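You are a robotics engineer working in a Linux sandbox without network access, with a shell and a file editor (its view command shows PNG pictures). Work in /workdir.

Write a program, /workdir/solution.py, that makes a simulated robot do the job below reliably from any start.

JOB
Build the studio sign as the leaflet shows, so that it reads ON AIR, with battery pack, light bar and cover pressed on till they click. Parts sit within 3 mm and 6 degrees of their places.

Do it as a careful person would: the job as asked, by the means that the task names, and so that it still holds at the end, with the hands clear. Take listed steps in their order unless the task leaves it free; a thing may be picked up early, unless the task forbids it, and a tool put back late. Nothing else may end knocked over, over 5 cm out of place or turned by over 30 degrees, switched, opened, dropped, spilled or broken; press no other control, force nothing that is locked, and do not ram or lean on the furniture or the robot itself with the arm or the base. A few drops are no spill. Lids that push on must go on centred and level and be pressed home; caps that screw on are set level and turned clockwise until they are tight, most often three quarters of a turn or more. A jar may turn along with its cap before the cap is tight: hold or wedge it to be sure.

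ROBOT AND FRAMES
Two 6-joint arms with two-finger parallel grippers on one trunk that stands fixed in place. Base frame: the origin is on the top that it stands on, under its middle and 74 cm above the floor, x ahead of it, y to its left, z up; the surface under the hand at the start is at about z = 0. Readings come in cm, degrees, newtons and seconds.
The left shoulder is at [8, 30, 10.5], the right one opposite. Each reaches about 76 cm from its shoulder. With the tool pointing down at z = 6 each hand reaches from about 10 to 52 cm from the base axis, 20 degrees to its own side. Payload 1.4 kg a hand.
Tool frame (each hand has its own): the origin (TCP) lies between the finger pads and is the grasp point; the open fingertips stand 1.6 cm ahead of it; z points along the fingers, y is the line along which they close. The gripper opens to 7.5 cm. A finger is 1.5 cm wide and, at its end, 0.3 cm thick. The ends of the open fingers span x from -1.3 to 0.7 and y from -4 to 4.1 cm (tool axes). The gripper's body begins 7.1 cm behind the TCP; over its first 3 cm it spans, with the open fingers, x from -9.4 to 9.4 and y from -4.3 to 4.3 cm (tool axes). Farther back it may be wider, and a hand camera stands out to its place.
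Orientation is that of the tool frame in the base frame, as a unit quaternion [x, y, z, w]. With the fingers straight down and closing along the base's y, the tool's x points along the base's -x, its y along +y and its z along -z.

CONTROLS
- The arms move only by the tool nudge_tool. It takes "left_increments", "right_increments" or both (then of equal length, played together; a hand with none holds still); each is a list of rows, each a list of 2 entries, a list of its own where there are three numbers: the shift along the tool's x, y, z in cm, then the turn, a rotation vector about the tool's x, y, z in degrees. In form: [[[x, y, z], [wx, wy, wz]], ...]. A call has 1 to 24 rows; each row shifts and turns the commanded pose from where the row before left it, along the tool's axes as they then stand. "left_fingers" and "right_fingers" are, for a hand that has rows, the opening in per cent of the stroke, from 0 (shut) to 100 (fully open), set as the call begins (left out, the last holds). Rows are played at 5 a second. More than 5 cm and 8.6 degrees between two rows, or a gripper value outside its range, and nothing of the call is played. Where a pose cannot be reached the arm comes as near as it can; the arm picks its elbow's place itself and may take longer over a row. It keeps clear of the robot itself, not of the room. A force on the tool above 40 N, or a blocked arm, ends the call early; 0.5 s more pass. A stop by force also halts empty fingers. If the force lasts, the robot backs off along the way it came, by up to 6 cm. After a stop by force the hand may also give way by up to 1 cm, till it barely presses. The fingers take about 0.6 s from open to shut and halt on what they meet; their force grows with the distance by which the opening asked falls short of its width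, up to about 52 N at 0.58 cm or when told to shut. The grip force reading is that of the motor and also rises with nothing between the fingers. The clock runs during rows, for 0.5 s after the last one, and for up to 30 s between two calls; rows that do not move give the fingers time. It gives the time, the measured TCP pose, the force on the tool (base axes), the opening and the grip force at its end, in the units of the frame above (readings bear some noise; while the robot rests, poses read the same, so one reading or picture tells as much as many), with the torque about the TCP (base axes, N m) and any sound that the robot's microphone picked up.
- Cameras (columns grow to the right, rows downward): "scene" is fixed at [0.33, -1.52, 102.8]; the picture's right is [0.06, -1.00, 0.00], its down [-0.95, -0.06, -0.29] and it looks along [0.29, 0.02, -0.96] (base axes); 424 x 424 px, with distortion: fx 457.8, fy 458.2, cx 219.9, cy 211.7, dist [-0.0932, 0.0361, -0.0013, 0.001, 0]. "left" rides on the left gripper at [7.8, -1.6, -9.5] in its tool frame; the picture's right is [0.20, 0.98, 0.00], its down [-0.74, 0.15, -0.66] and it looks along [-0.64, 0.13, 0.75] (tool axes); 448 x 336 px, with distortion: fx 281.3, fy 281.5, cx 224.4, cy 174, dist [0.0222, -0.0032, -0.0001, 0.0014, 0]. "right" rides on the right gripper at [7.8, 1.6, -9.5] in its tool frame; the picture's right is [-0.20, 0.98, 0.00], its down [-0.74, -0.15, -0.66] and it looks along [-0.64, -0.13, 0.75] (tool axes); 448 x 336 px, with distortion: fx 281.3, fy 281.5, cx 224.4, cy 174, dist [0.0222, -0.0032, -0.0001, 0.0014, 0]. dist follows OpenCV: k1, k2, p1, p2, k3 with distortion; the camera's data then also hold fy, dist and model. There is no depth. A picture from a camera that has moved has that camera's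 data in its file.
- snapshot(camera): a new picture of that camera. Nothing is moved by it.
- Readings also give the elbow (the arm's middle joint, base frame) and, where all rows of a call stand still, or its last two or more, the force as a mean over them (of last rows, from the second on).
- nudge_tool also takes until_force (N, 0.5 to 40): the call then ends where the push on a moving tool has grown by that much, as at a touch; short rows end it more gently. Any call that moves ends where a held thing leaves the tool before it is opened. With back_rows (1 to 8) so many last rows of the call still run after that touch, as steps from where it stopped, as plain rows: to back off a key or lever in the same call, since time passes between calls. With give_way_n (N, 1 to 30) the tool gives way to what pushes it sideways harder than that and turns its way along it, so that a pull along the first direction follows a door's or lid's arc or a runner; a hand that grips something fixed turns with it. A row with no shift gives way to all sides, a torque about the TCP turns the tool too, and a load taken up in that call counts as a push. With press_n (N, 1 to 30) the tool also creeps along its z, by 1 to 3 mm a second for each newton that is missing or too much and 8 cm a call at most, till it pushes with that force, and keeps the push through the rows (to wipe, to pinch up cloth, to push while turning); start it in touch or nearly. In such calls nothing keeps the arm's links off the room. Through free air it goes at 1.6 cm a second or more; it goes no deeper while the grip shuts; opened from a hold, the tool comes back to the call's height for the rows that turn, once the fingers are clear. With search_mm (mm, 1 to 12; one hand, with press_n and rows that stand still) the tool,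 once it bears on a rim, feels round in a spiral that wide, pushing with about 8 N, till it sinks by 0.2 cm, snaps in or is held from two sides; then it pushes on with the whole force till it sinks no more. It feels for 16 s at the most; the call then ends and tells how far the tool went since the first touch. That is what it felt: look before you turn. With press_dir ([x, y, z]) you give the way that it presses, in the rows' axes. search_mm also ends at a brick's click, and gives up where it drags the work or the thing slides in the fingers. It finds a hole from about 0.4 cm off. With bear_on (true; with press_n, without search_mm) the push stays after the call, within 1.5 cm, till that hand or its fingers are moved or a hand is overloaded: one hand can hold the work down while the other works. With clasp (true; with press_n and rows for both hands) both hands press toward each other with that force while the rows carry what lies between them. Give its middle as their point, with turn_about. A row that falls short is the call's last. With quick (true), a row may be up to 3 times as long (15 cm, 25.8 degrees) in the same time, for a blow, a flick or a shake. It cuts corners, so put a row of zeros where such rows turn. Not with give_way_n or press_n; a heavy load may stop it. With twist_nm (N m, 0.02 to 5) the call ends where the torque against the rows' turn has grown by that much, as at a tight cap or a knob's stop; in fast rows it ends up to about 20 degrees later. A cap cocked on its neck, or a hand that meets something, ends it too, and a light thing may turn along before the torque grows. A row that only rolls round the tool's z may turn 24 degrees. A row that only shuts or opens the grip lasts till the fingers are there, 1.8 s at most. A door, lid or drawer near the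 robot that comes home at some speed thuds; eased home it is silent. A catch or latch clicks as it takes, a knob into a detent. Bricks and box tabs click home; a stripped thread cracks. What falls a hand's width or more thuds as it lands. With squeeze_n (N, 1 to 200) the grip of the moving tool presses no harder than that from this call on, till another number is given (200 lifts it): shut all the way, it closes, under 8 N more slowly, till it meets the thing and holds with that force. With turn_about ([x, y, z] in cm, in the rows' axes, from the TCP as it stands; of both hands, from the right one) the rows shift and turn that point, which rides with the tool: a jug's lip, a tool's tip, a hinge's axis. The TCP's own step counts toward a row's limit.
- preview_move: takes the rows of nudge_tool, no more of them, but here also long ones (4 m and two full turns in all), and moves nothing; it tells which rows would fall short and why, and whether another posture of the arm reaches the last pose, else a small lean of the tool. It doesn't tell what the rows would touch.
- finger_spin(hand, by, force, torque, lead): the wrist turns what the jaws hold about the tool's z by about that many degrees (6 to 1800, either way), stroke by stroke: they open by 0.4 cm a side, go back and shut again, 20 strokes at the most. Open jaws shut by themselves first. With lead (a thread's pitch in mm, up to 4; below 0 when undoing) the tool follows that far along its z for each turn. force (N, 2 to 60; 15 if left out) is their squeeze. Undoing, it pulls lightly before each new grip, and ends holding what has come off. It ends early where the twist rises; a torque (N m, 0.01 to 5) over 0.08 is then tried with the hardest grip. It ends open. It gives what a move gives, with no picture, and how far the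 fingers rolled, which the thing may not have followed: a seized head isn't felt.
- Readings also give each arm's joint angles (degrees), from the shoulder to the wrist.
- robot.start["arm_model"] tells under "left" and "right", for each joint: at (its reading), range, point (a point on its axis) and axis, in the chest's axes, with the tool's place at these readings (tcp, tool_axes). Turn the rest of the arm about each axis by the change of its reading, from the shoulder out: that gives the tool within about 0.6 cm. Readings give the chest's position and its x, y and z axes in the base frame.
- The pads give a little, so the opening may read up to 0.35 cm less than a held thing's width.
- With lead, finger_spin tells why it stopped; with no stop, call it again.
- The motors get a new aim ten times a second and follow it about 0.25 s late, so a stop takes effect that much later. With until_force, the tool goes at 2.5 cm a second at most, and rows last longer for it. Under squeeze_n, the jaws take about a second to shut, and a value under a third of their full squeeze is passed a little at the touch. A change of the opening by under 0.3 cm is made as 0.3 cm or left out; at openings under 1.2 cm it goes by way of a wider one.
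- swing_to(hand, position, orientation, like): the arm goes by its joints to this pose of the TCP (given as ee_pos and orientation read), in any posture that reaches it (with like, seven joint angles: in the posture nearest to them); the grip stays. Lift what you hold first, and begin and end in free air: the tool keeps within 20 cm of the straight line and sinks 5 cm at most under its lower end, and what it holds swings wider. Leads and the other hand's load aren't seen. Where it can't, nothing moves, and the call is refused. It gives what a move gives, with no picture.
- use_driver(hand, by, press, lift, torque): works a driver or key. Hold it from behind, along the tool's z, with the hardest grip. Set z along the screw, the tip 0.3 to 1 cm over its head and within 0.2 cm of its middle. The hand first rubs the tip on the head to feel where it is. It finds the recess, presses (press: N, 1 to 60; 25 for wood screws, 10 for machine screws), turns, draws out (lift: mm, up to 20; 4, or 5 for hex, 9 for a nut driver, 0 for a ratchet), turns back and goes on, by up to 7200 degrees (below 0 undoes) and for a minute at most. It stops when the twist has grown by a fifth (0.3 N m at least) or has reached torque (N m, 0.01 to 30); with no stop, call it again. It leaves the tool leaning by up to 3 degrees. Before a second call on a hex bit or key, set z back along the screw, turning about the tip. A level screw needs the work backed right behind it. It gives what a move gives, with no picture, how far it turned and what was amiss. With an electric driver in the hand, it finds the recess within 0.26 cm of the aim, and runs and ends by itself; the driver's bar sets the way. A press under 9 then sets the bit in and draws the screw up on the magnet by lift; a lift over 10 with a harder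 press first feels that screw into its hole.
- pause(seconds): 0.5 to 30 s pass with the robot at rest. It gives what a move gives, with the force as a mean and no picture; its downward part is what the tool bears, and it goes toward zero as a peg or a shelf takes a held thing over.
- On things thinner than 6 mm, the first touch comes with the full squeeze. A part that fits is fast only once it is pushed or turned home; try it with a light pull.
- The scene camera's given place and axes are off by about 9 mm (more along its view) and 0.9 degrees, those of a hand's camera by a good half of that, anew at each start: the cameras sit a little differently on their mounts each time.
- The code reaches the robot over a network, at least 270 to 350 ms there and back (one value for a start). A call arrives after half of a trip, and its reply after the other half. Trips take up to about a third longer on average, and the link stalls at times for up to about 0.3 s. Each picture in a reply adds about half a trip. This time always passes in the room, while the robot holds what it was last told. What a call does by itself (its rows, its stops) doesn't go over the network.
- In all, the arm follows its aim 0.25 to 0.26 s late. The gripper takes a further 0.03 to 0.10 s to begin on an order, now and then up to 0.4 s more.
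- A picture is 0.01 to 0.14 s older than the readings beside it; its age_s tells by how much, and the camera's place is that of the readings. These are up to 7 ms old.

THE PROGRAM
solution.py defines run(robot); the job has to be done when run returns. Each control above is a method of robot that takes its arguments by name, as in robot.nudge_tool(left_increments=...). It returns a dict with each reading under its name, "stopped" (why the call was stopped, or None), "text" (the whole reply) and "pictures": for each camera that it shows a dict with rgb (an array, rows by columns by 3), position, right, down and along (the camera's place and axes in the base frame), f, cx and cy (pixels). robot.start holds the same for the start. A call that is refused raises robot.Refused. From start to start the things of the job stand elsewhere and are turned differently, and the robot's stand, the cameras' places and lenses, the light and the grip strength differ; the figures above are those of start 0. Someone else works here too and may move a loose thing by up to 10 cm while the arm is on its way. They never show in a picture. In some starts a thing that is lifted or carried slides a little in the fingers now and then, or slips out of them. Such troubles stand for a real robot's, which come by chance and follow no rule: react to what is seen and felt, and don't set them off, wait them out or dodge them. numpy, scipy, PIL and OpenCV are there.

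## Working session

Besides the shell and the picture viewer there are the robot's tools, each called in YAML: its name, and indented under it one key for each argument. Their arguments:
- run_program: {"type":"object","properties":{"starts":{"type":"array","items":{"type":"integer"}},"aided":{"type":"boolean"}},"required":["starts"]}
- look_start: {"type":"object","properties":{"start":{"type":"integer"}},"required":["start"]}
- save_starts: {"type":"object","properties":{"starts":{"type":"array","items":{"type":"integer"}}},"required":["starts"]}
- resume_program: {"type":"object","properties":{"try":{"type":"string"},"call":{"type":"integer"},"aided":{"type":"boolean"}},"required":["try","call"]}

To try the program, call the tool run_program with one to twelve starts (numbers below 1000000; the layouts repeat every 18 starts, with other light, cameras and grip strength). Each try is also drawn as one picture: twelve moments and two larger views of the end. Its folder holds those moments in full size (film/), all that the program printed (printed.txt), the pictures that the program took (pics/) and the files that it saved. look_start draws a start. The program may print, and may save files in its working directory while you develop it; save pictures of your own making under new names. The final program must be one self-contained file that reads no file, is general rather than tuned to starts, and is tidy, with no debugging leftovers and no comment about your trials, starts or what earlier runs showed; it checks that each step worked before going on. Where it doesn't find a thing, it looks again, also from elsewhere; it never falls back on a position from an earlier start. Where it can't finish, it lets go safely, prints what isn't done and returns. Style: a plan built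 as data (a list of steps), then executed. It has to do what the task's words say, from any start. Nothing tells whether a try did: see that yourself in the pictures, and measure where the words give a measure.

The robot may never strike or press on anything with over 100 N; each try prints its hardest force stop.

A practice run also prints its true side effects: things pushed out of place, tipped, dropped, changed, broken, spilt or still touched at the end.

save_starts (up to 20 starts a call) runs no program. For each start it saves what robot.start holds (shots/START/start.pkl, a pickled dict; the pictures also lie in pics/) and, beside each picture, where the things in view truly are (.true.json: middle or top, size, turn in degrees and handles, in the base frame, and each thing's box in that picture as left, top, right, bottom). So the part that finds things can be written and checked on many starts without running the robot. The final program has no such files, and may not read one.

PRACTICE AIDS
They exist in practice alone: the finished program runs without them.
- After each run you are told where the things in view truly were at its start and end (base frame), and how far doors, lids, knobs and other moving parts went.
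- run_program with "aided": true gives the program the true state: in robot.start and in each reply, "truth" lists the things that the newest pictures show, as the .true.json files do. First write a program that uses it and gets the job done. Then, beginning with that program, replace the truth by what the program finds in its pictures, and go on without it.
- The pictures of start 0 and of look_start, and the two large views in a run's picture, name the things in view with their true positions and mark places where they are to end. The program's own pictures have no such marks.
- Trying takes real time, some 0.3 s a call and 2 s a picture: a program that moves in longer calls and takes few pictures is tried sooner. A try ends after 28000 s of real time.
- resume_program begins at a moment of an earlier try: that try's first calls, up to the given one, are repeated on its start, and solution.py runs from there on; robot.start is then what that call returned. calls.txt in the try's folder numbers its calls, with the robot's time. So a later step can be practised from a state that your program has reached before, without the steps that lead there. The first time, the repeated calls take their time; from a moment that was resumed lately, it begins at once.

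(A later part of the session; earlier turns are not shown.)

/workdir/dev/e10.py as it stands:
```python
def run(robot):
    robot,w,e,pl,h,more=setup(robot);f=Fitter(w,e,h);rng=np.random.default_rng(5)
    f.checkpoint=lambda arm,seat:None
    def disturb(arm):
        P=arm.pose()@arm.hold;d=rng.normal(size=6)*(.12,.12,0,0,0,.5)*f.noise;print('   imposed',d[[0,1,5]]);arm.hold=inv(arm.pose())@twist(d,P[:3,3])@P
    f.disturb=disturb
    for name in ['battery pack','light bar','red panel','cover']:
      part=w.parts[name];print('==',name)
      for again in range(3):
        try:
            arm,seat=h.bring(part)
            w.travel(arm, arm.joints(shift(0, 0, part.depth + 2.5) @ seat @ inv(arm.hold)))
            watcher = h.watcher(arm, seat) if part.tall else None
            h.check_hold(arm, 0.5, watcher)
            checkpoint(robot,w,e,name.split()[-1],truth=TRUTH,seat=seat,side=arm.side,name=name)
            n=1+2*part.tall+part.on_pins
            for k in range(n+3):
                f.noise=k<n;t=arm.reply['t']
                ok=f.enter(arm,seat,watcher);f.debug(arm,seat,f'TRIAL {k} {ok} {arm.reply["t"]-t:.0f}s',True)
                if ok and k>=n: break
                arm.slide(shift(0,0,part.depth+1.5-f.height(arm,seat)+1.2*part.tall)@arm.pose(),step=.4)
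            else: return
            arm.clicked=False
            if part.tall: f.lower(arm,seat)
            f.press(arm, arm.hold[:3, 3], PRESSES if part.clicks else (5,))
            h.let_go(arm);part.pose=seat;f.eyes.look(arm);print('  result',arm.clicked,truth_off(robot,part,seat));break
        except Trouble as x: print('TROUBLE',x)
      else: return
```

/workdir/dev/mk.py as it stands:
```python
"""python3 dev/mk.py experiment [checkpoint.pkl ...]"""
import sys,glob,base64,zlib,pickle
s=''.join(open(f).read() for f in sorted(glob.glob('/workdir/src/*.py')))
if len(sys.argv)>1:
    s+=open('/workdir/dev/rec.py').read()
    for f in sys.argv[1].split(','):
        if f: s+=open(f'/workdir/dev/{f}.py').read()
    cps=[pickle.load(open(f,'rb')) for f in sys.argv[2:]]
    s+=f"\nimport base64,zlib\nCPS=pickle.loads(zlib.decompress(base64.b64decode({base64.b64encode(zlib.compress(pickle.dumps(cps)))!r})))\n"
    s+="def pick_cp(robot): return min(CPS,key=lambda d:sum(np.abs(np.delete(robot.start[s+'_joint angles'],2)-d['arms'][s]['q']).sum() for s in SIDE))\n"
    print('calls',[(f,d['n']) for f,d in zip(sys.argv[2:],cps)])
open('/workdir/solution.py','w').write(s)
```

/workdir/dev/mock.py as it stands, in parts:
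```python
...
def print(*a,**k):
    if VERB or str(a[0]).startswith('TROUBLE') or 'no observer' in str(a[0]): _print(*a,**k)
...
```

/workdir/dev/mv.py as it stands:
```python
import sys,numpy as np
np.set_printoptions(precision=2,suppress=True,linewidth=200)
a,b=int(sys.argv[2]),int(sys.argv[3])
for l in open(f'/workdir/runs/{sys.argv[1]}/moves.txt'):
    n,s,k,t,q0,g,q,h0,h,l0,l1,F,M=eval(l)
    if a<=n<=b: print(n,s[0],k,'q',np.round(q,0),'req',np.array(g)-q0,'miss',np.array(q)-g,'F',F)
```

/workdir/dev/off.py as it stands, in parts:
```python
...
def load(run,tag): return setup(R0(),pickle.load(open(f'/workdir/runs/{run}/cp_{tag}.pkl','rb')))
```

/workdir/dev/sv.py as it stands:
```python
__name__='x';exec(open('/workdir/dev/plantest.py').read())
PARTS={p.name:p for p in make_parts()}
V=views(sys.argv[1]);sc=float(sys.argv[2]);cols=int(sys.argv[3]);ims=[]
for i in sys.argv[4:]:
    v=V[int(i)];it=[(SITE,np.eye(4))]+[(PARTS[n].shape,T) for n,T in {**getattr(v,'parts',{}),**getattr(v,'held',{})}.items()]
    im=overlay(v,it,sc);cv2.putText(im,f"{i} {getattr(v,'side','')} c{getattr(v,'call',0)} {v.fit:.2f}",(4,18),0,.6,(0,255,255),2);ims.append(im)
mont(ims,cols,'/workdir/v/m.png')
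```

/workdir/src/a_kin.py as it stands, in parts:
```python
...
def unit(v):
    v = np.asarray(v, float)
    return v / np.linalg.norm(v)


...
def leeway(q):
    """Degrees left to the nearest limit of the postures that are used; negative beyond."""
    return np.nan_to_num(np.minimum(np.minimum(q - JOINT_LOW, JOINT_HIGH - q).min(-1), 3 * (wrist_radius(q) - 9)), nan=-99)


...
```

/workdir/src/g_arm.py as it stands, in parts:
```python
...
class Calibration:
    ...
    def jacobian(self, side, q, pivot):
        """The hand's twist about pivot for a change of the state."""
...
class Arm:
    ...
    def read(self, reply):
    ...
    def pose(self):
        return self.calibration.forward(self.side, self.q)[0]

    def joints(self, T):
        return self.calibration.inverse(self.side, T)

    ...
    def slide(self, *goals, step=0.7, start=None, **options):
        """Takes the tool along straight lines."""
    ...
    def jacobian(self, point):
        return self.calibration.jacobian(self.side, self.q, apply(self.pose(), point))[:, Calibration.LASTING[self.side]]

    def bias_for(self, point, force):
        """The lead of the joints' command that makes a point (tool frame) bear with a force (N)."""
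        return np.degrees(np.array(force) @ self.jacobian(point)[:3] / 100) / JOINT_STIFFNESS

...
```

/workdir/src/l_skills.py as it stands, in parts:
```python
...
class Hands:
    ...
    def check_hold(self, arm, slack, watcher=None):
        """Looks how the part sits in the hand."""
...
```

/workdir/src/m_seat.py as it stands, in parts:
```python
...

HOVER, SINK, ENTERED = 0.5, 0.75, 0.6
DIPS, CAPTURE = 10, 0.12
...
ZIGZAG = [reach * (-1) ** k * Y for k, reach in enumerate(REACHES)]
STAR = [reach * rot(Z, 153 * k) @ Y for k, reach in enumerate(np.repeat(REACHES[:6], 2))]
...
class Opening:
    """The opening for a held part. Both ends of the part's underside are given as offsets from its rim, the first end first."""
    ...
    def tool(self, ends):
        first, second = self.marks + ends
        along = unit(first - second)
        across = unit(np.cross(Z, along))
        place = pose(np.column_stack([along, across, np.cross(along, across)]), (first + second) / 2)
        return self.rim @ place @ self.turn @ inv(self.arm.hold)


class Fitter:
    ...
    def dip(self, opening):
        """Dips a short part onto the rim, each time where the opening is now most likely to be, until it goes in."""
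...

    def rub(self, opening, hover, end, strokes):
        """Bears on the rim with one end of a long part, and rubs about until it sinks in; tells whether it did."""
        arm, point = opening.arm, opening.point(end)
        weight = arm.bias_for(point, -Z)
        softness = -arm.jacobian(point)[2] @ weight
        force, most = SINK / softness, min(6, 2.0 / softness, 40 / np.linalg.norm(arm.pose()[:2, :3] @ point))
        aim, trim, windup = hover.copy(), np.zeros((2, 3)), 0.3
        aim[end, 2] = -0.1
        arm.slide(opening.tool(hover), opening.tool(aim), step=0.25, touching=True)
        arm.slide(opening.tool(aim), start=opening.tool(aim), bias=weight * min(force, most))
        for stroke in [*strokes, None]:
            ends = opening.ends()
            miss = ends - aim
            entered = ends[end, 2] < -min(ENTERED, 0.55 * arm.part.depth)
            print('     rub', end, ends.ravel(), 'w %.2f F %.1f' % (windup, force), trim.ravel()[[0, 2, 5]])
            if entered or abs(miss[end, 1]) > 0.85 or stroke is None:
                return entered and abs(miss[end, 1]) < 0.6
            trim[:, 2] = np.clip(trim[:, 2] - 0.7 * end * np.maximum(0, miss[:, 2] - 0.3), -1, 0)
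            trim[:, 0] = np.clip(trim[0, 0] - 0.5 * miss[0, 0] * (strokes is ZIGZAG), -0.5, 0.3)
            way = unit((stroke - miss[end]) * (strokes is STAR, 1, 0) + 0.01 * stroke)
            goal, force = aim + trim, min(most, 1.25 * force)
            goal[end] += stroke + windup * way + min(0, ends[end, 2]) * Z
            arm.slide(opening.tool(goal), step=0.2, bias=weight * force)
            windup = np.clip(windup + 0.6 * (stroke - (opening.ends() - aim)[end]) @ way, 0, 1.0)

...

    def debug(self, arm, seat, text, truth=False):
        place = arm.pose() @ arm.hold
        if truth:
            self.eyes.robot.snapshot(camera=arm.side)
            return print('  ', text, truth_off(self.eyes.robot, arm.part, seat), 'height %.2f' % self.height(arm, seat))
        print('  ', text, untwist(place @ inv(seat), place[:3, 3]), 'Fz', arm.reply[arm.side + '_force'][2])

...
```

```bash
cd /workdir; for r in 026_start1 027_start3; do grep -v "hold" runs/$r/log.txt | cut -c1-100 | head -60; done
```

```text
   imposed [-0. -0.  0.]
     rub 0 [-0.05 -0.08 -0.05  0.07  0.    2.33] w 0.30 F 5.2 [0. 0. 0.]
     rub 0 [-0.26  0.14 -0.6  -0.13 -0.3   1.77] w 0.37 F 4.0 [-0.05  0.    0.  ]
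   first end [ 0.02 -0.2   9.05] 91.0 6 height 10.40
     rub 1 [ 0.07  0.13 -1.26  0.11  0.15  0.14] w 0.30 F 1.0 [0. 0. 0.]
     rub 1 [ 0.12 -0.   -1.19  0.16  0.26  0.14] w 0.38 F 1.2 [0.09 0.   0.  ]
     rub 1 [ 0.01  0.11 -1.36  0.06 -0.28  0.  ] w 0.30 F 1.5 [0.16 0.   0.  ]
     rub 1 [ 0.21 -0.02 -1.34  0.25  0.08 -0.1 ] w 0.55 F 1.9 [0.27 0.   0.  ]
     rub 1 [ 0.08  0.17 -1.33  0.12 -0.3  -0.07] w 0.53 F 2.3 [0.29 0.   0.  ]
     rub 1 [ 0.23 -0.08 -1.55  0.26  0.08 -0.52] w 0.83 F 2.6 [0.3 0.  0. ]
     rub 1 [ 0.11  0.15 -1.59  0.13 -0.45 -0.86] w 0.78 F 2.6 [0.3 0.  0. ]
   TRIAL 0 True 24s [ 0.02 -0.2   7.25] 90.0 2 height 7.76
   imposed [-0.07 -0.06 -0.62]
     rub 0 [-0.27 -0.21 -0.68 -0.14 -0.31  1.74] w 0.30 F 5.3 [0. 0. 0.]
   first end [-0.08 -0.1   9.05] 91.0 6 height 10.36
     rub 1 [ 0.12 -0.22 -1.25  0.15 -0.25  0.  ] w 0.30 F 0.9 [0. 0. 0.]
     rub 1 [ 0.19 -0.22 -1.26  0.22  0.04 -0.06] w 0.30 F 1.2 [0.07 0.   0.  ]
     rub 1 [ 0.1  -0.08 -1.36  0.12 -0.17 -0.23] w 0.50 F 1.5 [0.1 0.  0. ]
     rub 1 [ 0.27 -0.27 -1.5   0.29  0.06 -0.59] w 0.55 F 1.8 [0.17 0.   0.  ]
     rub 1 [ 0.15 -0.07 -1.48  0.16 -0.32 -0.95] w 0.72 F 2.3 [0.16 0.   0.  ]
   TRIAL 1 True 18s [ 0.02 -0.1   7.25] 90.0 1 height 7.67
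   imposed [-0.11  0.13 -0.58]
     rub 0 [-0.19 -0.3  -0.55 -0.06 -0.33  1.86] w 0.30 F 5.2 [0. 0. 0.]
     rub 0 [-0.3  -0.18 -1.2  -0.09 -0.5   1.85] w 0.56 F 4.1 [0.02 0.   0.  ]
   first end [ 0.02 -0.5   8.85] 91.0 8 height 10.48
     rub 1 [-0.1  -0.24 -1.29 -0.05 -0.32  0.2 ] w 0.30 F 0.9 [0. 0. 0.]
     rub 1 [-0.01 -0.26 -1.27  0.04 -0.02  0.14] w 0.35 F 1.2 [ 0.18  0.   -0.  ]
     rub 1 [-0.17 -0.12 -1.34 -0.12 -0.39  0.19] w 0.41 F 1.5 [ 0.3  0.  -0. ]
     rub 1 [ 0.02 -0.31 -1.44  0.07 -0.01 -0.  ] w 0.52 F 1.8 [ 0.3  0.  -0. ]
     rub 1 [-0.04 -0.14 -1.37  0.03 -1.2   0.16] w 0.14 F 2.3 [ 0.3  0.  -0. ]
   TRIAL 2 False 20s [-0.48 -0.4   7.95] 93.0 4 height 8.78
   imposed [-0.08 -0.04 -0.29]
     rub 0 [-0.07 -0.22 -0.1   0.05 -0.08  2.27] w 0.30 F 5.2 [0. 0. 0.]
     rub 0 [-0.1  -0.12 -0.09  0.05 -0.29  2.49] w 0.52 F 4.0 [-0.04  0.    0.  ]
     rub 0 [-0.24 -0.33 -0.13 -0.07  0.48  2.57] w 0.51 F 4.0 [-0.07  0.    0.  ]
     rub 0 [-0.14 -0.11 -0.16  0.02 -0.71  2.51] w 0.78 F 4.0 [-0.02  0.    0.  ]
     rub 0 [-0.3  -0.32 -0.15 -0.09  0.88  2.68] w 0.83 F 4.0 [-0.02  0.    0.  ]
     rub 0 [-0.1   0.15 -0.56  0.06 -0.83  1.97] w 1.00 F 4.0 [0.05 0.   0.  ]
     rub 0 [-0.37 -0.17 -1.21 -0.11  1.04  1.93] w 1.00 F 4.0 [0.03 0.   0.  ]
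   first end [ 0.52 -0.6   8.85] 87.0 7 height 10.56
     rub 1 [-0.16 -0.12 -1.31 -0.11 -0.14  0.18] w 0.30 F 0.9 [0. 0. 0.]
     rub 1 [-0.04 -0.11 -1.3   0.01  0.1   0.15] w 0.28 F 1.1 [0.2 0.  0. ]
     rub 1 [-0.14 -0.02 -1.42 -0.09 -0.21  0.09] w 0.44 F 1.3 [0.3 0.  0. ]
     rub 1 [-0.04 -0.12 -1.32  0.01  0.13  0.17] w 0.47 F 1.7 [0.3 0.  0. ]
     rub 1 [-0.14  0.   -1.47 -0.09 -0.34  0.05] w 0.61 F 2.1 [0.3 0.  0. ]
     rub 1 [ 0.03 -0.19 -1.44  0.07  0.14 -0.02] w 0.69 F 2.3 [0.3 0.  0. ]
     rub 1 [-0.12  0.06 -1.48 -0.07 -0.39  0.05] w 0.87 F 2.3 [0.3 0.  0. ]
     rub 1 [ 0.09 -0.22 -1.43  0.14  0.25 -0.07] w 0.94 F 2.3 [0.3 0.  0. ]
     rub 1 [-0.07  0.1  -1.44 -0.02 -0.47  0.01] w 1.00 F 2.3 [0.3 0.  0. ]
   TRIAL 3 False 43s [ 0.02 -0.3   7.85] 90.0 3 height 8.63
   imposed [ 0.  0. -0.]
     rub 0 [-0.09 -0.1   0.    0.02 -0.09  2.27] w 0.30 F 5.3 [0. 0. 0.]
     rub 0 [-0.1  -0.05  0.04  0.02 -0.38  2.43] w 0.48 F 4.0 [-0.03  0.    0.  ]
     rub 0 [-0.22 -0.24  0.04 -0.07  0.57  2.52] w 0.52 F 4.0 [-0.05  0.    0.  ]
     rub 0 [-0.14 -0.06  0.01 -0.02 -0.65  2.29] w 0.76 F 4.0 [-0.02  0.    0.  ]
     rub 0 [-0.28 -0.64  0.01 -0.12  0.48  2.47] w 0.62 F 4.0 [-0.02  0.    0.  ]
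     rub 0 [-0.13 -0.25 -0.02  0.02 -1.02  2.47] w 1.00 F 4.0 [0.04 0.   0.  ]
     rub 0 [-0.3  -0.6  -0.02 -0.12  0.81  2.48] w 0.94 F 4.0 [0.03 0.   0.  ]
     rub 0 [ 0.04  0.27 -0.6   0.18 -0.97  1.69] w 1.00 F 4.0 [0.1 0.  0. ]
     rub 0 [-0.25 -0.06 -1.02 -0.02  1.25  1.92] w 1.00 F 4.0 [0.01 0.   0.  ]
   imposed [-0. -0.  0.]
     rub 0 [-0.31 -0.02 -0.39 -0.25 -0.17  1.45] w 0.30 F 3.6 [0. 0. 0.]
     rub 0 [-0.32  0.01 -0.76 -0.23 -0.25  1.37] w 0.54 F 3.3 [0. 0. 0.]
   first end [-0.08  0.    1.03] 91.0 5 height 2.23
     rub 1 [-0.25 -0.06 -0.34 -0.24 -0.08  0.1 ] w 0.30 F 1.2 [0. 0. 0.]
     rub 1 [-0.18 -0.06 -0.49 -0.18  0.07 -0.26] w 0.41 F 1.5 [-0.04  0.    0.  ]
     rub 1 [-0.24 -0.05 -0.44 -0.24 -0.12 -0.26] w 0.52 F 1.8 [-0.11  0.    0.  ]
     rub 1 [-0.18 -0.09 -0.41 -0.18  0.1  -0.53] w 0.67 F 2.3 [-0.14  0.    0.  ]
   TRIAL 0 True 16s [0.02 0.   0.23] 90.0 1 height 0.41
   imposed [-0.07 -0.06 -0.62]
     rub 0 [-0.08  0.02 -0.08 -0.03 -0.07  1.49] w 0.30 F 3.7 [0. 0. 0.]
     rub 0 [-0.19  0.2  -0.21 -0.13 -0.05  1.46] w 0.36 F 3.2 [0. 0. 0.]
     rub 0 [-0.33 -0.18 -0.47 -0.24  0.24  1.58] w 0.41 F 3.2 [0. 0. 0.]
   first end [ 0.22 -0.1   1.23] 90.0 3 height 2.41
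     rub 1 [-0.41 -0.18 -0.23 -0.39 -0.13  0.6 ] w 0.30 F 1.1 [0. 0. 0.]
     rub 1 [-0.37 -0.22 -0.27 -0.36  0.02  0.36] w 0.33 F 1.4 [ 0.04 -0.02 -0.28]
     rub 1 [-0.25 -0.31 -0.44 -0.24 -0.04 -0.3 ] w 0.60 F 1.8 [ 0.06 -0.02 -0.4 ]
     rub 1 [-0.22 -0.28 -0.35 -0.22  0.2  -0.42] w 0.58 F 2.2 [ 0.02 -0.02 -0.4 ]
     rub 1 [-0.24 -0.3  -0.28 -0.23 -0.06 -0.53] w 0.89 F 2.8 [-0.04 -0.02 -0.4 ]
   TRIAL 1 True 19s [0.02 0.   0.33] 90.0 2 height 0.54
   imposed [-0.11  0.13 -0.58]
     rub 0 [ 0.09 -0.11 -0.15  0.13 -0.13  1.41] w 0.30 F 3.7 [0. 0. 0.]
     rub 0 [ 0.07 -0.07 -0.22  0.12 -0.15  1.52] w 0.50 F 3.3 [0. 0. 0.]
     rub 0 [-0.13 -0.26 -0.41 -0.07  0.22  1.32] w 0.47 F 3.3 [0. 0. 0.]
     rub 0 [-0.08 -0.14 -0.63  0.01 -0.36  1.57] w 0.74 F 3.3 [0. 0. 0.]
   first end [-0.18 -0.4   1.33] 92.0 3 height 2.42
     rub 1 [-0.13 -0.2  -0.33 -0.11 -0.22  0.56] w 0.30 F 1.2 [0. 0. 0.]
     rub 1 [-0.09 -0.34 -0.28 -0.07 -0.12  0.45] w 0.44 F 1.4 [ 0.02  0.   -0.25]
     rub 1 [-0.13 -0.25 -0.26 -0.13 -0.29  0.34] w 0.53 F 1.8 [ 0.03  0.   -0.43]
     rub 1 [-0.05 -0.39 -0.15 -0.04 -0.06  0.15] w 0.69 F 2.3 [ 0.05 -0.   -0.53]
     rub 1 [ 0.03 -0.27 -0.13  0.04 -0.44  0.1 ] w 0.74 F 2.8 [ 0.03 -0.08 -0.53]
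     rub 1 [ 0.05 -0.25 -0.13  0.06  0.39  0.12] w 0.70 F 2.9 [-0.02 -0.17 -0.53]
     rub 1 [ 0.11 -0.35 -0.18  0.12 -0.8   0.16] w 0.60 F 2.9 [-0.09 -0.26 -0.53]
     rub 1 [ 0.06 -0.39 -0.15  0.08  0.31  0.13] w 0.66 F 2.9 [-0.19 -0.32 -0.53]
     rub 1 [ 0.12 -0.49 -0.25  0.13 -0.94  0.17] w 0.54 F 2.9 [-0.26 -0.4  -0.53]
   TRIAL 2 False 30s [-0.48 -0.6   0.73] 92.0 2 height 1.01
   imposed [-0.08 -0.04 -0.29]
     rub 0 [-0.02  0.03 -0.08  0.02  0.11  1.4 ] w 0.30 F 3.8 [0. 0. 0.]
     rub 0 [-0.04  0.03 -0.15  0.01  0.09  1.5 ] w 0.43 F 3.3 [0. 0. 0.]
     rub 0 [-0.2  -0.16 -0.25 -0.14  0.37  1.47] w 0.46 F 3.3 [0. 0. 0.]
     rub 0 [-0.15 -0.04 -0.44 -0.06 -0.26  1.68] w 0.72 F 3.3 [0. 0. 0.]
     rub 0 [-0.23 -0.17 -0.51 -0.16  0.09  1.3 ] w 0.76 F 3.3 [0. 0. 0.]
   first end [ 0.12 -0.3   1.13] 90.0 2 height 2.13
     rub 1 [-0.31 -0.2  -0.63 -0.3  -0.07 -0.19] w 0.30 F 1.1 [0. 0. 0.]
     rub 1 [-0.26 -0.24 -0.49 -0.25  0.09 -0.25] w 0.29 F 1.4 [0.04 0.   0.  ]
     rub 1 [-0.28 -0.21 -0.55 -0.28 -0.06 -0.23] w 0.54 F 1.8 [0.06 0.   0.  ]
     rub 1 [-0.25 -0.26 -0.5  -0.25  0.13 -0.28] w 0.56 F 2.2 [0.08 0.   0.  ]
     rub 1 [-0.21 -0.25 -0.55 -0.21 -0.15 -0.31] w 0.82 F 2.8 [0.1 0.  0. ]
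     rub 1 [-0.26 -0.31 -0.43 -0.26  0.12 -0.32] w 0.91 F 2.9 [0.09 0.   0.  ]
     rub 1 [-0.3  -0.23 -0.6  -0.3  -0.15 -0.23] w 1.00 F 2.9 [0.1 0.  0. ]
     rub 1 [-0.21 -0.33 -0.42 -0.21  0.19 -0.32] w 1.00 F 2.9 [0.14 0.   0.  ]
     rub 1 [-0.3  -0.23 -0.67 -0.3  -0.14 -0.22] w 1.00 F 2.9 [0.14 0.   0.  ]
   TRIAL 3 False 30s [0.02 0.   0.23] 90.0 2 height 0.58
   imposed [ 0.  0. -0.]
     rub 0 [-0.41  0.15 -0.11 -0.32  0.14  1.99] w 0.30 F 3.7 [0. 0. 0.]
     rub 0 [-0.15  0.58 -0.14 -0.07  0.32  1.91] w 0.34 F 3.3 [0. 0. 0.]
     rub 0 [-0.39  0.18 -0.12 -0.28  0.41  2.24] w 0.59 F 3.3 [0. 0. 0.]
     rub 0 [-0.28  0.11 -0.45 -0.17 -0.09  1.96] w 0.90 F 3.3 [0. 0. 0.]
   first end [-0.18 -0.1   1.53] 91.0 5 height 2.77
     rub 1 [-0.19  0.03 -0.28 -0.18  0.15  0.3 ] w 0.30 F 1.1 [0. 0. 0.]
```

```bash
cd /workdir; grep -E "TRIAL|result" runs/026_start1/log.txt runs/027_start3/log.txt | tail -9 | cut -c1-120; python3 - <<'E'
p='src/m_seat.py';s=open(p).read()
a=s.index('    def rub(');b=s.index('    def debug(')
s=s[:a]+'''    def rub(self, opening, hover, end, strokes, thrust=0):
        """Bears on the rim with one end of a long part and rubs about until it sinks in; gives how deep it is then."""
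        arm, point = opening.arm, opening.point(end)
        weight, steady = arm.bias_for(point, -Z), arm.bias_for(opening.point(0), thrust * opening.rim[:3, 0])
        softness = -arm.jacobian(point)[2] @ weight
        force, most = min(3, 0.75 / softness), min(6, 2.0 / softness, 40 / np.linalg.norm(arm.pose()[:2, :3] @ point))
        aim, trim, windup = hover.copy(), np.zeros((2, 3)), 0.4
        arm.slide(opening.tool(hover), step=0.25, touching=True)
        arm.slide(opening.tool(hover), start=opening.tool(hover), bias=steady)
        aim[end, 2] = -0.1
        arm.slide(opening.tool(aim), start=opening.tool(hover), step=0.2, bias=steady + weight * force)
        for stroke in [*strokes, None]:
            ends = opening.ends()
            miss = ends - aim
            print('     rub', end, ends.ravel(), 'w %.2f F %.1f' % (windup, force), trim.ravel())
            if abs(miss[end, 1]) > 0.95:
                return -math.inf
            if ends[end, 2] < -min(ENTERED, 0.55 * arm.part.depth) or stroke is None:
                return -ends[end, 2] if abs(miss[end, 1]) < 0.6 else -math.inf
            trim[:, 2] = np.clip(trim[:, 2] - 0.7 * end * np.maximum(0, miss[:, 2] - 0.3), -1, 0)
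            if strokes is ZIGZAG and end == 0:
                trim[:, 0] = np.clip(trim[0, 0] - 0.5 * miss[0, 0], -0.5, 0.3)
            searched = (strokes is STAR, 1, 0)
            way = unit((stroke - miss[end]) * searched + 0.01 * stroke)
            goal, force = aim + trim, min(most, 1.2 * force)
            goal[end] += stroke + windup * way + min(0, ends[end, 2]) * Z
            arm.slide(opening.tool(goal), step=0.22, bias=steady + weight * force)
            short = (stroke - (opening.ends() - aim)[end]) * searched
            windup = np.clip(windup + 0.5 * short @ way, 0, 1.3)
            trim[end] += 0.5 * short

    def enter(self, arm, seat, watcher):
        """Brings the part a little way into its opening: a short part at once, a long one end by end."""
        part = arm.part
        in_slot = part.long and not part.on_pins
        first = np.array([(0, 0, HOVER), (0, 0, HOVER + 1.0 * part.long + 0.9 * part.tall)]) - (0.35 - 0.2 * part.tall) * in_slot * X
        opening = max((Opening(arm, seat, end) for end in (1, -1)),
                      key=lambda o: min(6, leeway(arm.joints(o.tool(first)))) - np.linalg.norm(o.point(0)) / 10)
        arm.slide(opening.tool(first + 0.5 * Z), step=0.5)
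        self.hands.check_hold(arm, 0.15, watcher)
        self.disturb(arm)
        if not part.long:
            return self.dip(opening)
        if self.rub(opening, first, 0, ZIGZAG if in_slot else STAR) < 0.4:
            return False
        self.debug(arm, seat, 'first end', True)
        found = opening.ends()[0] * (part.on_pins, 1, 0) + 0.1 * in_slot * X
        second = found + np.outer((-min(1.2, 0.75 * part.depth), HOVER + 0.2), Z)
        return self.rub(opening, second, 1, ZIGZAG, 2.0 * in_slot) > (0.4 if part.tall else 0.1)

'''+s[b:]
s=s.replace("HOVER, SINK, ENTERED = 0.5, 0.75, 0.6","HOVER, ENTERED = 0.5, 0.6")
open(p,'w').write(s)
E
sed -i "s/n=1+2\*part.tall+part.on_pins/n=1+part.tall+part.on_pins/" dev/e10.py; sed -i "s/if ok and k>=n: break/if ok and k>=n: break/; s/+1.2\*part.tall//" dev/e10.py
python3 dev/mk.py aid,e10
```

```text
runs/026_start1/log.txt:   TRIAL 3 False 43s [ 0.02 -0.3   7.85] 90.0 3 height 8.63
runs/026_start1/log.txt:   TRIAL 4 False 49s [-0.78 -0.3   7.95] 94.0 3 height 8.59
runs/026_start1/log.txt:   TRIAL 5 False 30s [ 0.02 -0.3   7.65] 90.0 2 height 8.13
runs/027_start3/log.txt:   TRIAL 0 True 16s [0.02 0.   0.23] 90.0 1 height 0.41
runs/027_start3/log.txt:   TRIAL 1 True 19s [0.02 0.   0.33] 90.0 2 height 0.54
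runs/027_start3/log.txt:   TRIAL 2 False 30s [-0.48 -0.6   0.73] 92.0 2 height 1.01
runs/027_start3/log.txt:   TRIAL 3 False 30s [0.02 0.   0.23] 90.0 2 height 0.58
runs/027_start3/log.txt:   TRIAL 4 True 24s [0.02 0.   0.23] 90.0 1 height 0.38
runs/027_start3/log.txt:  result True [0.02 0.   0.03] 90.0 0
calls []
```

run_program:
  starts: [2,7,11,15]
  aided: true

```text
start 2: the program ran to its end; ended at 526 s after 288 calls; force stops 0; side effects: none; picture: runs/028_start2/film.png
truly, at the start (base frame, cm): o-shaped letter middle [29.3, 12.8, 3.5], turned 90.0 degrees; n-shaped letter middle [35.5, 18.0, 3.5], turned -90.0 degrees; a-shaped letter middle [39.9, 23.9, 3.5], turned 177.0 degrees; i-shaped letter middle [39.0, 37.7, 1.4], turned -88.0 degrees; r-shaped letter middle [31.4, 26.5, 3.5], turned 41.0 degrees; red panel middle [35.5, -22.3, 4.9], turned 0.0 degrees; light bar middle [42.3, 4.9, 1.3], turned 63.0 degrees; battery pack middle [34.9, -27.1, 2.0], turned 91.0 degrees; sign cover middle [35.5, -33.5, 1.9], turned 0.0 degrees; field recorder middle [48.0, 38.5, 3.1], turned -90.0 degrees; purple t-shirt middle [36.3, -51.2, 4.4], its own corners (two of the hem, then the upper outer ends) [[35.5, -41.8, 0.3], [38.1, -52.2, 0.2], [23.4, -43.1, 1.2], [42.2, -44.3, 0.1]], the middle of its top edge [33.1, -62.2, 0.5], 12% lying open; blue lead middle [33.4, 49.5, 0.3]; headphone amp middle [48.0, 51.5, 3.7], turned -90.0 degrees; purple lead middle [25.5, 49.5, 0.3]; blue work board middle [35.5, -4.0, 1.3], turned -90.0 degrees; sign plinth middle [29.1, -4.0, 6.1], turned -90.0 degrees
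truly, at the end (base frame, cm): o-shaped letter middle [29.3, 12.8, 3.5], turned 90.0 degrees; n-shaped letter middle [35.5, 18.0, 3.5], turned -90.0 degrees; a-shaped letter middle [39.9, 23.9, 3.5], turned 177.0 degrees; i-shaped letter middle [39.0, 37.7, 1.4], turned -88.0 degrees; r-shaped letter middle [31.4, 26.5, 3.5], turned 41.0 degrees; red panel middle [27.2, -4.1, 6.5], turned 90.0 degrees; light bar middle [28.9, -2.5, 3.8], turned 90.0 degrees; battery pack middle [32.1, -4.0, 3.6], turned -90.0 degrees; sign cover middle [27.2, -4.0, 11.3], turned 90.0 degrees; sign plinth middle [29.2, -4.0, 6.1], turned -90.0 degrees; blue work board middle [35.5, -4.0, 1.3], turned -90.0 degrees; purple lead middle [25.5, 49.5, 0.3]; purple plug middle [23.4, 63.4, 0.6], turned 0.0 degrees; purple plug middle [27.6, 63.4, 0.6], turned 0.0 degrees; blue lead middle [33.4, 49.5, 0.3]; blue plug middle [31.4, 64.5, 0.7], turned 0.0 degrees

start 7: the program ran to its end; ended at 586 s after 310 calls; force stops 0; side effects: none; picture: runs/028_start7/film.png
truly, at the start (base frame, cm): o-shaped letter middle [18.0, -3.5, 2.9], turned -59.0 degrees; n-shaped letter middle [35.5, 13.0, 3.5], turned -90.0 degrees; a-shaped letter middle [53.2, 21.0, 0.6], turned -137.0 degrees; i-shaped letter middle [39.1, 21.2, 3.5], turned 7.0 degrees; r-shaped letter middle [17.6, 14.2, 2.9], turned -144.0 degrees; red panel middle [35.5, -27.3, 4.9], turned 0.0 degrees; light bar middle [43.1, -3.9, 1.3], turned -102.0 degrees; battery pack middle [45.5, -17.8, 2.0], turned 166.0 degrees; sign cover middle [35.5, -38.5, 1.9], turned 0.0 degrees; field recorder middle [48.0, 33.5, 3.1], turned -90.0 degrees; blue lead middle [33.4, 44.5, 0.3]; headphone amp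 middle [48.0, 46.5, 3.7], turned -90.0 degrees; purple lead middle [25.5, 44.5, 0.3]; blue work board middle [35.5, -9.0, 1.3], turned -90.0 degrees; sign plinth middle [29.1, -9.0, 6.1], turned -90.0 degrees; purple t-shirt middle [36.3, -56.2, 4.4], its own corners (two of the hem, then the upper outer ends) [[35.5, -46.8, 0.3], [38.1, -57.2, 0.2], [23.4, -48.1, 1.2], [42.2, -49.3, 0.1]], the middle of its top edge [33.1, -67.2, 0.5], 12% lying open
truly, at the end (base frame, cm): o-shaped letter middle [18.0, -3.5, 2.9], turned -59.0 degrees; n-shaped letter middle [35.5, 13.0, 3.5], turned -90.0 degrees; a-shaped letter middle [53.2, 21.0, 0.6], turned -137.0 degrees; i-shaped letter middle [39.1, 21.2, 3.5], turned 7.0 degrees; r-shaped letter middle [17.6, 14.2, 2.9], turned -144.0 degrees; red panel middle [27.2, -8.9, 6.5], turned 90.0 degrees; light bar middle [28.8, -8.4, 3.8], turned -90.0 degrees; battery pack middle [32.1, -9.0, 3.6], turned -90.0 degrees; sign cover middle [27.2, -9.0, 11.3], turned 90.0 degrees; sign plinth middle [29.2, -9.0, 6.1], turned -90.0 degrees; blue work board middle [35.5, -9.0, 1.3], turned -90.0 degrees; purple plug middle [23.4, 58.4, 0.6], turned 0.0 degrees; purple lead middle [25.5, 44.5, 0.3]; purple plug middle [27.6, 58.4, 0.6], turned 0.0 degrees; blue plug middle [31.4, 59.5, 0.7], turned 0.0 degrees; blue lead middle [33.4, 44.5, 0.3]

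start 11: the program ran to its end; ended at 514 s after 287 calls; force stops 0; side effects: none; picture: runs/028_start11/film.png
truly, at the start (base frame, cm): o-shaped letter middle [28.6, -6.1, 3.5], turned -147.0 degrees; n-shaped letter middle [49.8, 9.7, 3.5], turned 9.0 degrees; a-shaped letter middle [39.9, 2.3, 3.5], turned 45.0 degrees; i-shaped letter middle [49.7, 4.3, 3.5], turned -128.0 degrees; r-shaped letter middle [13.1, 5.4, 2.9], turned -36.0 degrees; red panel middle [35.5, -42.3, 4.9], turned 0.0 degrees; light bar middle [40.4, -27.9, 1.3], turned -101.0 degrees; battery pack middle [46.3, -24.7, 2.0], turned -81.0 degrees; sign cover middle [35.5, -53.5, 1.9], turned 0.0 degrees; headphone amp middle [48.0, 31.5, 3.7], turned -90.0 degrees; blue lead middle [33.4, 29.5, 0.3]; blue work board middle [35.5, -24.0, 1.3], turned -90.0 degrees; sign plinth middle [29.1, -24.0, 6.1], turned -90.0 degrees; field recorder middle [48.0, 18.5, 3.1], turned -90.0 degrees; purple lead middle [25.5, 29.5, 0.3]; blue plug middle [35.6, 44.5, 0.7], turned 0.0 degrees
truly, at the end (base frame, cm): o-shaped letter middle [28.6, -6.1, 3.5], turned -147.0 degrees; n-shaped letter middle [49.8, 9.7, 3.5], turned 9.0 degrees; a-shaped letter middle [39.9, 2.3, 3.5], turned 45.0 degrees; i-shaped letter middle [49.7, 4.3, 3.5], turned -128.0 degrees; r-shaped letter middle [13.1, 5.4, 2.9], turned -36.0 degrees; red panel middle [27.2, -23.8, 6.5], turned 90.0 degrees; battery pack middle [32.1, -23.9, 3.6], turned -89.0 degrees; sign cover middle [27.2, -23.9, 11.3], turned 90.0 degrees; sign plinth middle [29.2, -23.9, 6.1], turned -90.0 degrees; blue work board middle [35.5, -24.0, 1.3], turned -90.0 degrees; purple plug middle [23.4, 43.4, 0.6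], turned 0.0 degrees; purple plug middle [27.6, 43.4, 0.6], turned 0.0 degrees; blue plug middle [31.4, 44.5, 0.7], turned 0.0 degrees; studio sign leaflet middle [61.0, -24.0, 13.3], turned -90.0 degrees; blue plug middle [35.6, 44.5, 0.7], turned 0.0 degrees; purple lead middle [25.5, 29.5, 0.3]

start 15: the program ran to its end; ended at 517 s after 298 calls; force stops 1, the hardest at 40 N; side effects: none; picture: runs/028_start15/film.png
truly, at the start (base frame, cm): o-shaped letter middle [17.5, 12.3, 3.5], turned -15.0 degrees; n-shaped letter middle [49.1, 23.4, 0.6], turned 106.0 degrees; a-shaped letter middle [33.5, 29.7, 0.6], turned 180.0 degrees; i-shaped letter middle [36.4, 17.0, 3.5], turned -3.0 degrees; r-shaped letter middle [24.8, 16.3, 3.5], turned 82.0 degrees; red panel middle [30.5, -27.3, 4.9], turned 0.0 degrees; light bar middle [41.5, -11.7, 1.3], turned -92.0 degrees; battery pack middle [35.0, -10.1, 2.0], turned -145.0 degrees; sign cover middle [30.5, -38.5, 1.9], turned 0.0 degrees; field recorder middle [43.0, 33.5, 3.1], turned -90.0 degrees; headphone amp middle [43.0, 46.5, 3.7], turned -90.0 degrees; blue lead middle [28.4, 44.5, 0.3]; studio sign leaflet middle [56.3, -11.5, 13.3], turned -89.0 degrees; blue work board middle [30.5, -9.0, 1.3], turned -90.0 degrees; purple lead middle [20.5, 44.5, 0.3]; sign plinth middle [24.1, -9.0, 6.1], turned -90.0 degrees
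truly, at the end (base frame, cm): o-shaped letter middle [17.5, 12.3, 3.5], turned -15.0 degrees; n-shaped letter middle [49.1, 23.4, 0.6], turned 106.0 degrees; a-shaped letter middle [33.5, 29.7, 0.6], turned 180.0 degrees; i-shaped letter middle [36.4, 17.0, 3.5], turned -3.0 degrees; r-shaped letter middle [24.8, 16.3, 3.5], turned 82.0 degrees; red panel middle [22.2, -9.1, 6.5], turned 90.0 degrees; light bar middle [23.8, -9.0, 3.3], turned 90.0 degrees; battery pack middle [27.1, -9.0, 3.6], turned -89.0 degrees; sign cover middle [22.2, -9.0, 11.3], turned 90.0 degrees; sign plinth middle [24.2, -9.0, 6.1], turned -90.0 degrees; blue work board middle [30.5, -9.0, 1.3], turned -90.0 degrees; purple plug middle [18.4, 58.4, 0.6], turned 0.0 degrees; purple lead middle [20.5, 44.5, 0.3]; purple plug middle [22.6, 58.4, 0.6], turned 0.0 degrees; blue plug middle [26.4, 59.5, 0.7], turned 0.0 degrees; blue lead middle [28.4, 44.5, 0.3]
```

```bash
cd /workdir; for r in runs/028*; do echo $r; grep -E "^==|TRIAL|result|TROUBLE" $r/log.txt | cut -c1-100 ; done
```

```text
runs/028_start11
== battery pack
   TRIAL 0 True 19s [0.03 0.   0.4 ] -89.0 1 height 0.39
   TRIAL 1 True 20s [0.03 0.   0.5 ] -89.0 1 height 0.35
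  result True [0.03 0.   0.  ] -89.0 1
== light bar
   TRIAL 0 True 39s [0.02 0.   0.3 ] 90.0 1 height 0.46
   TRIAL 1 True 23s [0.02 0.1  0.4 ] 90.0 1 height 0.45
  result True [ 0.02  0.   -0.  ] 90.0 0
== red panel
   TRIAL 0 True 31s [0.02 0.3  7.55] 90.0 3 height 7.92
   TRIAL 1 False 18s [-0.88 -0.3   7.75] 88.0 4 height 8.54
   TRIAL 2 True 20s [0.12 0.3  7.35] 90.0 2 height 7.67
  result False [0.02 0.2  0.05] 90.0 0
== cover
   TRIAL 0 False 34s [ 0.02 -0.5   0.83] 93.0 1 height 0.87
   TRIAL 1 True 15s [0.02 0.   0.23] 90.0 1 height 0.36
   TRIAL 2 True 11s [0.02 0.   0.13] 90.0 0 height 0.30
  result True [0.02 0.1  0.03] 90.0 0
runs/028_start15
== battery pack
   TRIAL 0 True 12s [0.03 0.   0.4 ] -89.0 0 height 0.39
   TRIAL 1 True 17s [0.03 0.   0.5 ] -89.0 1 height 0.41
  result True [0.03 0.   0.  ] -89.0 0
== light bar
TROUBLE the fingers missed the light bar
   TRIAL 0 True 24s [-0.09  0.9   0.5 ] 90.0 3 height 0.89
   TRIAL 1 True 15s [0.02 0.1  0.3 ] 90.0 1 height 0.39
  result True [ 0.02  0.   -0.  ] 90.0 0
== red panel
   TRIAL 0 True 39s [ 0.02 -0.2   7.35] 90.0 1 height 7.84
   TRIAL 1 True 23s [ 0.12 -0.3   7.45] 90.0 3 height 7.89
   TRIAL 2 True 32s [ 0.22 -0.2   7.35] 90.0 2 height 7.71
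  result False [0.02 0.   0.05] 90.0 0
== cover
   TRIAL 0 True 32s [0.52 0.   0.43] 92.0 2 height 0.48
   TRIAL 1 True 12s [ 0.02 -0.1   0.23] 90.0 1 height 0.38
   TRIAL 2 True 14s [ 0.02 -0.1   0.23] 90.0 1 height 0.38
  result True [0.02 0.   0.03] 90.0 0
runs/028_start2
== battery pack
   TRIAL 0 True 38s [0.03 0.   0.7 ] -90.0 0 height 0.53
   TRIAL 1 True 5s [0.03 0.   0.7 ] -90.0 1 height 0.46
  result True [0.03 0.   0.  ] -90.0 1
== light bar
   TRIAL 0 True 18s [0.02 0.   0.1 ] 90.0 0 height 0.22
   TRIAL 1 True 27s [0.11 1.5  0.5 ] 90.0 3 height 0.80
  result False [0.11 1.5  0.5 ] 90.0 3
== red panel
   TRIAL 0 True 44s [ 0.02 -0.2   7.55] 90.0 1 height 7.94
   TRIAL 1 True 21s [ 0.02 -0.1   7.25] 90.0 1 height 7.55
   TRIAL 2 True 18s [ 0.02 -0.2   7.45] 90.0 1 height 7.85
  result False [ 0.02 -0.1   0.05] 90.0 0
== cover
   TRIAL 0 False 33s [-0.48 -0.5   0.73] 94.0 2 height 0.97
   TRIAL 1 True 14s [ 0.02 -0.1   0.13] 90.0 0 height 0.37
   TRIAL 2 True 19s [ 0.02 -0.1   0.23] 90.0 1 height 0.35
  result True [0.02 0.   0.03] 90.0 0
runs/028_start7
== battery pack
   TRIAL 0 True 12s [0.03 0.   0.4 ] -90.0 1 height 0.34
   TRIAL 1 True 10s [0.03 0.   0.5 ] -90.0 0 height 0.38
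  result True [0.03 0.   0.  ] -90.0 0
== light bar
   TRIAL 0 True 29s [ 0.02 -0.2   0.5 ] -90.0 3 height 0.38
   TRIAL 1 True 38s [0.11 0.6  0.5 ] -90.0 3 height 0.50
  result False [0.02 0.6  0.5 ] -90.0 3
== red panel
   TRIAL 0 True 41s [ 0.12 -0.1   7.25] 90.0 1 height 7.65
   TRIAL 1 True 17s [ 0.02 -0.2   7.35] 90.0 2 height 7.71
   TRIAL 2 True 32s [ 0.12 -0.2   7.65] 90.0 1 height 7.90
  result False [0.02 0.1  0.05] 90.0 0
== cover
   TRIAL 0 False 34s [0.82 0.3  0.83] 92.0 2 height 1.29
   TRIAL 1 True 24s [0.02 0.   0.23] 90.0 1 height 0.40
   TRIAL 2 True 19s [ 0.02 -0.1   0.13] 90.0 0 height 0.31
  result True [0.02 0.   0.03] 90.0 0
```

```bash
cd /workdir; for r in 028_start2 028_start7; do sed -n '/== light bar/,/== red/p' runs/$r/log.txt | grep -E "rub|first|TRIAL|seat|press" | cut -c1-110 | tail -24; done; grep -B6 -A3 "    !" runs/028_start15/log.txt | cut -c1-200 | head -30
```

```text
light bar right seat 5.7 [ 0.26  0.   -0.97] 195.1
     rub 0 [-0.71  0.08 -0.11 -0.63  0.12  1.69] w 0.40 F 1.9 [0. 0. 0. 0. 0. 0.]
     rub 0 [-0.69  0.17 -0.15 -0.59 -0.25  1.8 ] w 0.44 F 2.3 [0.18 0.04 0.   0.18 0.   0.  ]
     rub 0 [-0.57 -0.12 -1.08 -0.42  0.28  1.31] w 0.53 F 2.8 [ 0.3  -0.05  0.    0.3   0.    0.  ]
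   first end [ 0.02 -0.5   1.1 ] 89.0 7 height 2.33
     rub 1 [ 0.33  0.05 -0.98  0.34  0.09 -0.43] w 0.40 F 2.5 [0. 0. 0. 0. 0. 0.]
     rub 1 [ 0.37 -0.04 -0.93  0.37  0.2  -0.78] w 0.37 F 3.0 [ 0.    0.    0.    0.   -0.03  0.  ]
   TRIAL 0 True 18s [0.02 0.   0.1 ] 90.0 0 height 0.22
     rub 0 [-0.67  0.14 -0.06 -0.59  0.05  1.74] w 0.40 F 2.0 [0. 0. 0. 0. 0. 0.]
     rub 0 [-0.41  0.59 -0.07 -0.33  0.07  1.61] w 0.23 F 2.4 [ 0.16 -0.17  0.    0.16  0.    0.  ]
     rub 0 [-0.51  0.26 -0.11 -0.41  0.61  1.86] w 0.51 F 2.8 [ 0.19 -0.45  0.    0.19  0.    0.  ]
     rub 0 [-0.49  0.34 -0.12 -0.39  0.01  1.85] w 0.52 F 3.4 [ 0.27 -0.44  0.    0.27  0.    0.  ]
     rub 0 [-0.47 -0.01 -0.23 -0.34  0.9   1.86] w 0.71 F 4.1 [ 0.3  -0.64  0.    0.3   0.    0.  ]
     rub 0 [-0.49  0.19 -0.45 -0.38 -0.13  1.66] w 0.84 F 4.9 [ 0.3  -0.51  0.    0.3   0.    0.  ]
     rub 0 [-0.83 -0.24 -0.92 -0.59  0.87  1.95] w 0.97 F 5.3 [ 0.3  -0.64  0.    0.3   0.    0.  ]
   first end [-0.39 -0.4   1.2 ] 87.0 3 height 2.97
     rub 1 [ 1.54  0.    0.02  1.54 -0.16 -0.25] w 0.40 F 2.3 [0. 0. 0. 0. 0. 0.]
     rub 1 [ 1.63 -0.08 -0.21  1.63 -0.05 -0.56] w 0.43 F 2.8 [ 0.    0.   -0.33  0.    0.03  0.  ]
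   TRIAL 1 True 27s [0.11 1.5  0.5 ] 90.0 3 height 0.80
   press 15 False [2.1, 1.5, 18.6]
   press 21 False [0.3, 0.7, 22.4]
   press 27 False [1.0, -0.5, 28.8]
     rub 1 [-0.12  0.28 -0.38 -0.11  0.04  0.37] w 0.61 F 1.1 [ 0.    0.   -0.48  0.    0.04 -1.  ]
     rub 1 [-0.1  -0.1  -0.54 -0.09  0.33  0.08] w 0.70 F 1.3 [ 0.    0.   -0.53  0.    0.13 -1.  ]
     rub 1 [-0.05  0.08 -0.77 -0.04 -0.03 -0.23] w 0.81 F 1.5 [ 0.    0.   -0.53  0.    0.03 -1.  ]
     rub 1 [ 0.07 -0.1  -0.76  0.08  0.4  -0.62] w 0.92 F 1.8 [ 0.    0.   -0.53  0.    0.13 -1.  ]
   TRIAL 0 True 29s [ 0.02 -0.2   0.5 ] -90.0 3 height 0.38
     rub 0 [-0.12  0.19 -0.12 -0.08  0.07  1.13] w 0.40 F 3.0 [0. 0. 0. 0. 0. 0.]
     rub 0 [-0.19  0.32 -0.16 -0.11 -0.5   1.34] w 0.37 F 3.6 [-0.12 -0.03  0.   -0.12  0.    0.  ]
     rub 0 [-0.25  0.17 -0.34 -0.19  0.56  1.2 ] w 0.60 F 4.3 [-0.2  -0.27  0.   -0.2   0.    0.  ]
     rub 0 [-0.3   0.32 -0.48 -0.21 -0.52  1.21] w 0.62 F 5.2 [-0.25 -0.25  0.   -0.25  0.    0.  ]
     rub 0 [-0.34  0.22 -0.66 -0.24  1.06  1.21] w 0.93 F 6.0 [-0.27 -0.56  0.   -0.27  0.    0.  ]
   first end [-0.59 -0.3   1.1 ] -93.0 4 height 2.25
     rub 1 [ 0.51  0.15 -0.49  0.52 -0.09  0.03] w 0.40 F 0.8 [0. 0. 0. 0. 0. 0.]
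     rub 1 [ 0.56 -0.   -0.37  0.56  0.07  0.01] w 0.60 F 0.9 [0.  0.  0.  0.  0.2 0. ]
     rub 1 [ 0.55  0.16 -0.48  0.55 -0.2  -0.1 ] w 0.54 F 1.1 [ 0.    0.   -0.05  0.    0.26  0.  ]
     rub 1 [ 0.51  0.1  -0.49  0.52  0.05 -0.09] w 0.80 F 1.3 [ 0.    0.   -0.05  0.    0.51  0.  ]
     rub 1 [ 0.56  0.15 -0.51  0.56 -0.14 -0.15] w 0.82 F 1.6 [ 0.    0.   -0.05  0.    0.49  0.  ]
     rub 1 [ 0.61 -0.02 -0.41  0.61  0.18 -0.21] w 1.06 F 1.9 [ 0.    0.   -0.05  0.    0.73  0.  ]
     rub 1 [ 0.65  0.11 -0.57  0.65 -0.25 -0.41] w 1.08 F 2.1 [ 0.    0.   -0.08  0.    0.72  0.  ]
     rub 1 [ 0.72 -0.05 -0.38  0.72  0.35 -0.46] w 1.29 F 2.1 [ 0.    0.   -0.08  0.    0.93  0.  ]
     rub 1 [ 0.72  0.09 -0.5   0.72 -0.26 -0.56] w 1.30 F 2.1 [ 0.    0.   -0.13  0.    0.87  0.  ]
   TRIAL 1 True 38s [0.11 0.6  0.5 ] -90.0 3 height 0.50
   press 15 False [-0.7, 0.1, 17.9]
   press 21 False [-0.2, 0.9, 22.2]
   press 27 False [0.1, -0.4, 28.4]
     dip [-0. -0.] [ 0.01 -0.07  0.04  0.01 -0.06  0.04]
       push 5 -0.09
     dip [-0.    0.06] [ 0.16  0.04 -0.25  0.16  0.04 -0.27]
       push 5 0.30
       push 10 0.43
   TRIAL 1 True 17s [0.03 0.   0.5 ] -89.0 1 height 0.41
    ! 51  ['heard: snap']
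   press 15 True [0.6, 0.3, 15.9]
  result True [0.03 0.   0.  ] -89.0 0
== light bar
  led 0.19471225
  led 0.19471225
  locate light bar [0.99 0.99 0.88 0.88]
  pick fit 0.85 [-0.02  0.1  -0.02 -0.54 -0.17  0.06]
    ! 71 stopped in row 1 (left hand): the force on the tool passed its limit at 40 N (the readings are from after the  []
TROUBLE the fingers missed the light bar
  led 0.21035454
  led 0.21035454
--
     rub 1 [ 0.42  0.22 -0.81  0.43  0.14 -0.17] w 0.40 F 2.8 [0. 0. 0. 0. 0. 0.]
     rub 1 [ 0.46  0.19 -0.8   0.47  0.26 -0.36] w 0.48 F 3.1 [0.   0.   0.   0.   0.08 0.  ]
     rub 1 [ 0.41  0.19 -0.77  0.41  0.04 -0.62] w 0.57 F 3.1 [ 0.    0.    0.    0.   -0.01  0.  ]
   TRIAL 1 True 15s [0.02 0.1  0.3 ] 90.0 1 height 0.39
   press 15 False [-1.0, -2.8, 14.6]
   press 21 False [-1.0, -2.2, 22.0]
    ! 136  ['heard: snap']
   press 27 True [-0.5, -1.7, 26.8]
  result True [ 0.02  0.   -0.  ] 90.0 0
== red panel
--
```

```bash
cd /workdir; python3 dev/mv.py 028_start15 64 74; sed -n 68,74p runs/028_start15/calls.txt | cut -c1-260; python3 - <<'E'
import pickle,glob
for f in sorted(glob.glob('runs/028_start15/v*.pkl')):
    d=pickle.load(open(f,'rb'))
    if 60<d['call']<85: print(f[-8:],d['call'],d['side'],'%.2f'%d['fit'])
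E
```

```text
65 l 2 q [ 39.  41.  60.  62.  63. -53.] req [ 0.22 -2.5   3.43  0.29 -0.92 -3.64] miss [-0.16  0.43 -0.76  0.42 -0.18  0.04] F [7.9, -5.9, 2.3]
67 l 8 q [ 42.  43.  66.  53.  64. -51.] req [  2.93   2.98   5.56 -10.21   1.13   2.67] miss [-0.16 -0.62 -0.2   1.29 -0.13 -0.55] F [0.6, 1.2, 3.1]
68 l 5 q [ 42.  43.  66.  52.  64. -49.] req [ 0.64  1.67  0.39 -2.73  0.31  1.04] miss [-0.38 -1.53 -0.36  1.84  0.01  0.35] F [-1.2, 4.0, 7.5]
69 l 1 q [ 42.  43.  67.  51.  64. -49.] req [ 0.36  0.    3.3  -4.6   0.    0.  ] miss [-0.31 -0.29 -2.12  3.18  0.02  0.52] F [2.7, 3.8, 16.3]
70 l 1 q [ 42.  42.  68.  49.  64. -49.] req [ 0.33  0.    2.7  -3.73  0.   -0.95] miss [-0.28 -0.83 -1.02  1.93  0.    0.83] F [1.6, 5.8, 19.8]
73 l 10 q [ 39.  38.  67.  54.  62. -53.] req [-3.62 -3.63 -7.14 17.95 -0.83 -3.02] miss [ 0.48 -1.79  3.91 -6.3  -1.5   0.11] F [-0.2, -0.5, -2.6]
68 131.8 s nudge_tool
69 133.0 s nudge_tool
70 134.3 s nudge_tool
71 135.6 s nudge_tool
72 136.8 s nudge_tool
73 139.8 s nudge_tool
74 140.1 s snapshot
v010.pkl 62 left 0.95
v011.pkl 64 left 0.95
v012.pkl 66 left 0.94
v013.pkl 76 left 0.99
v014.pkl 79 left 0.85
```

```bash
cd /workdir; python3 dev/sv.py 028_start15 1.6 2 12 13
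```

```text
(no output)
```

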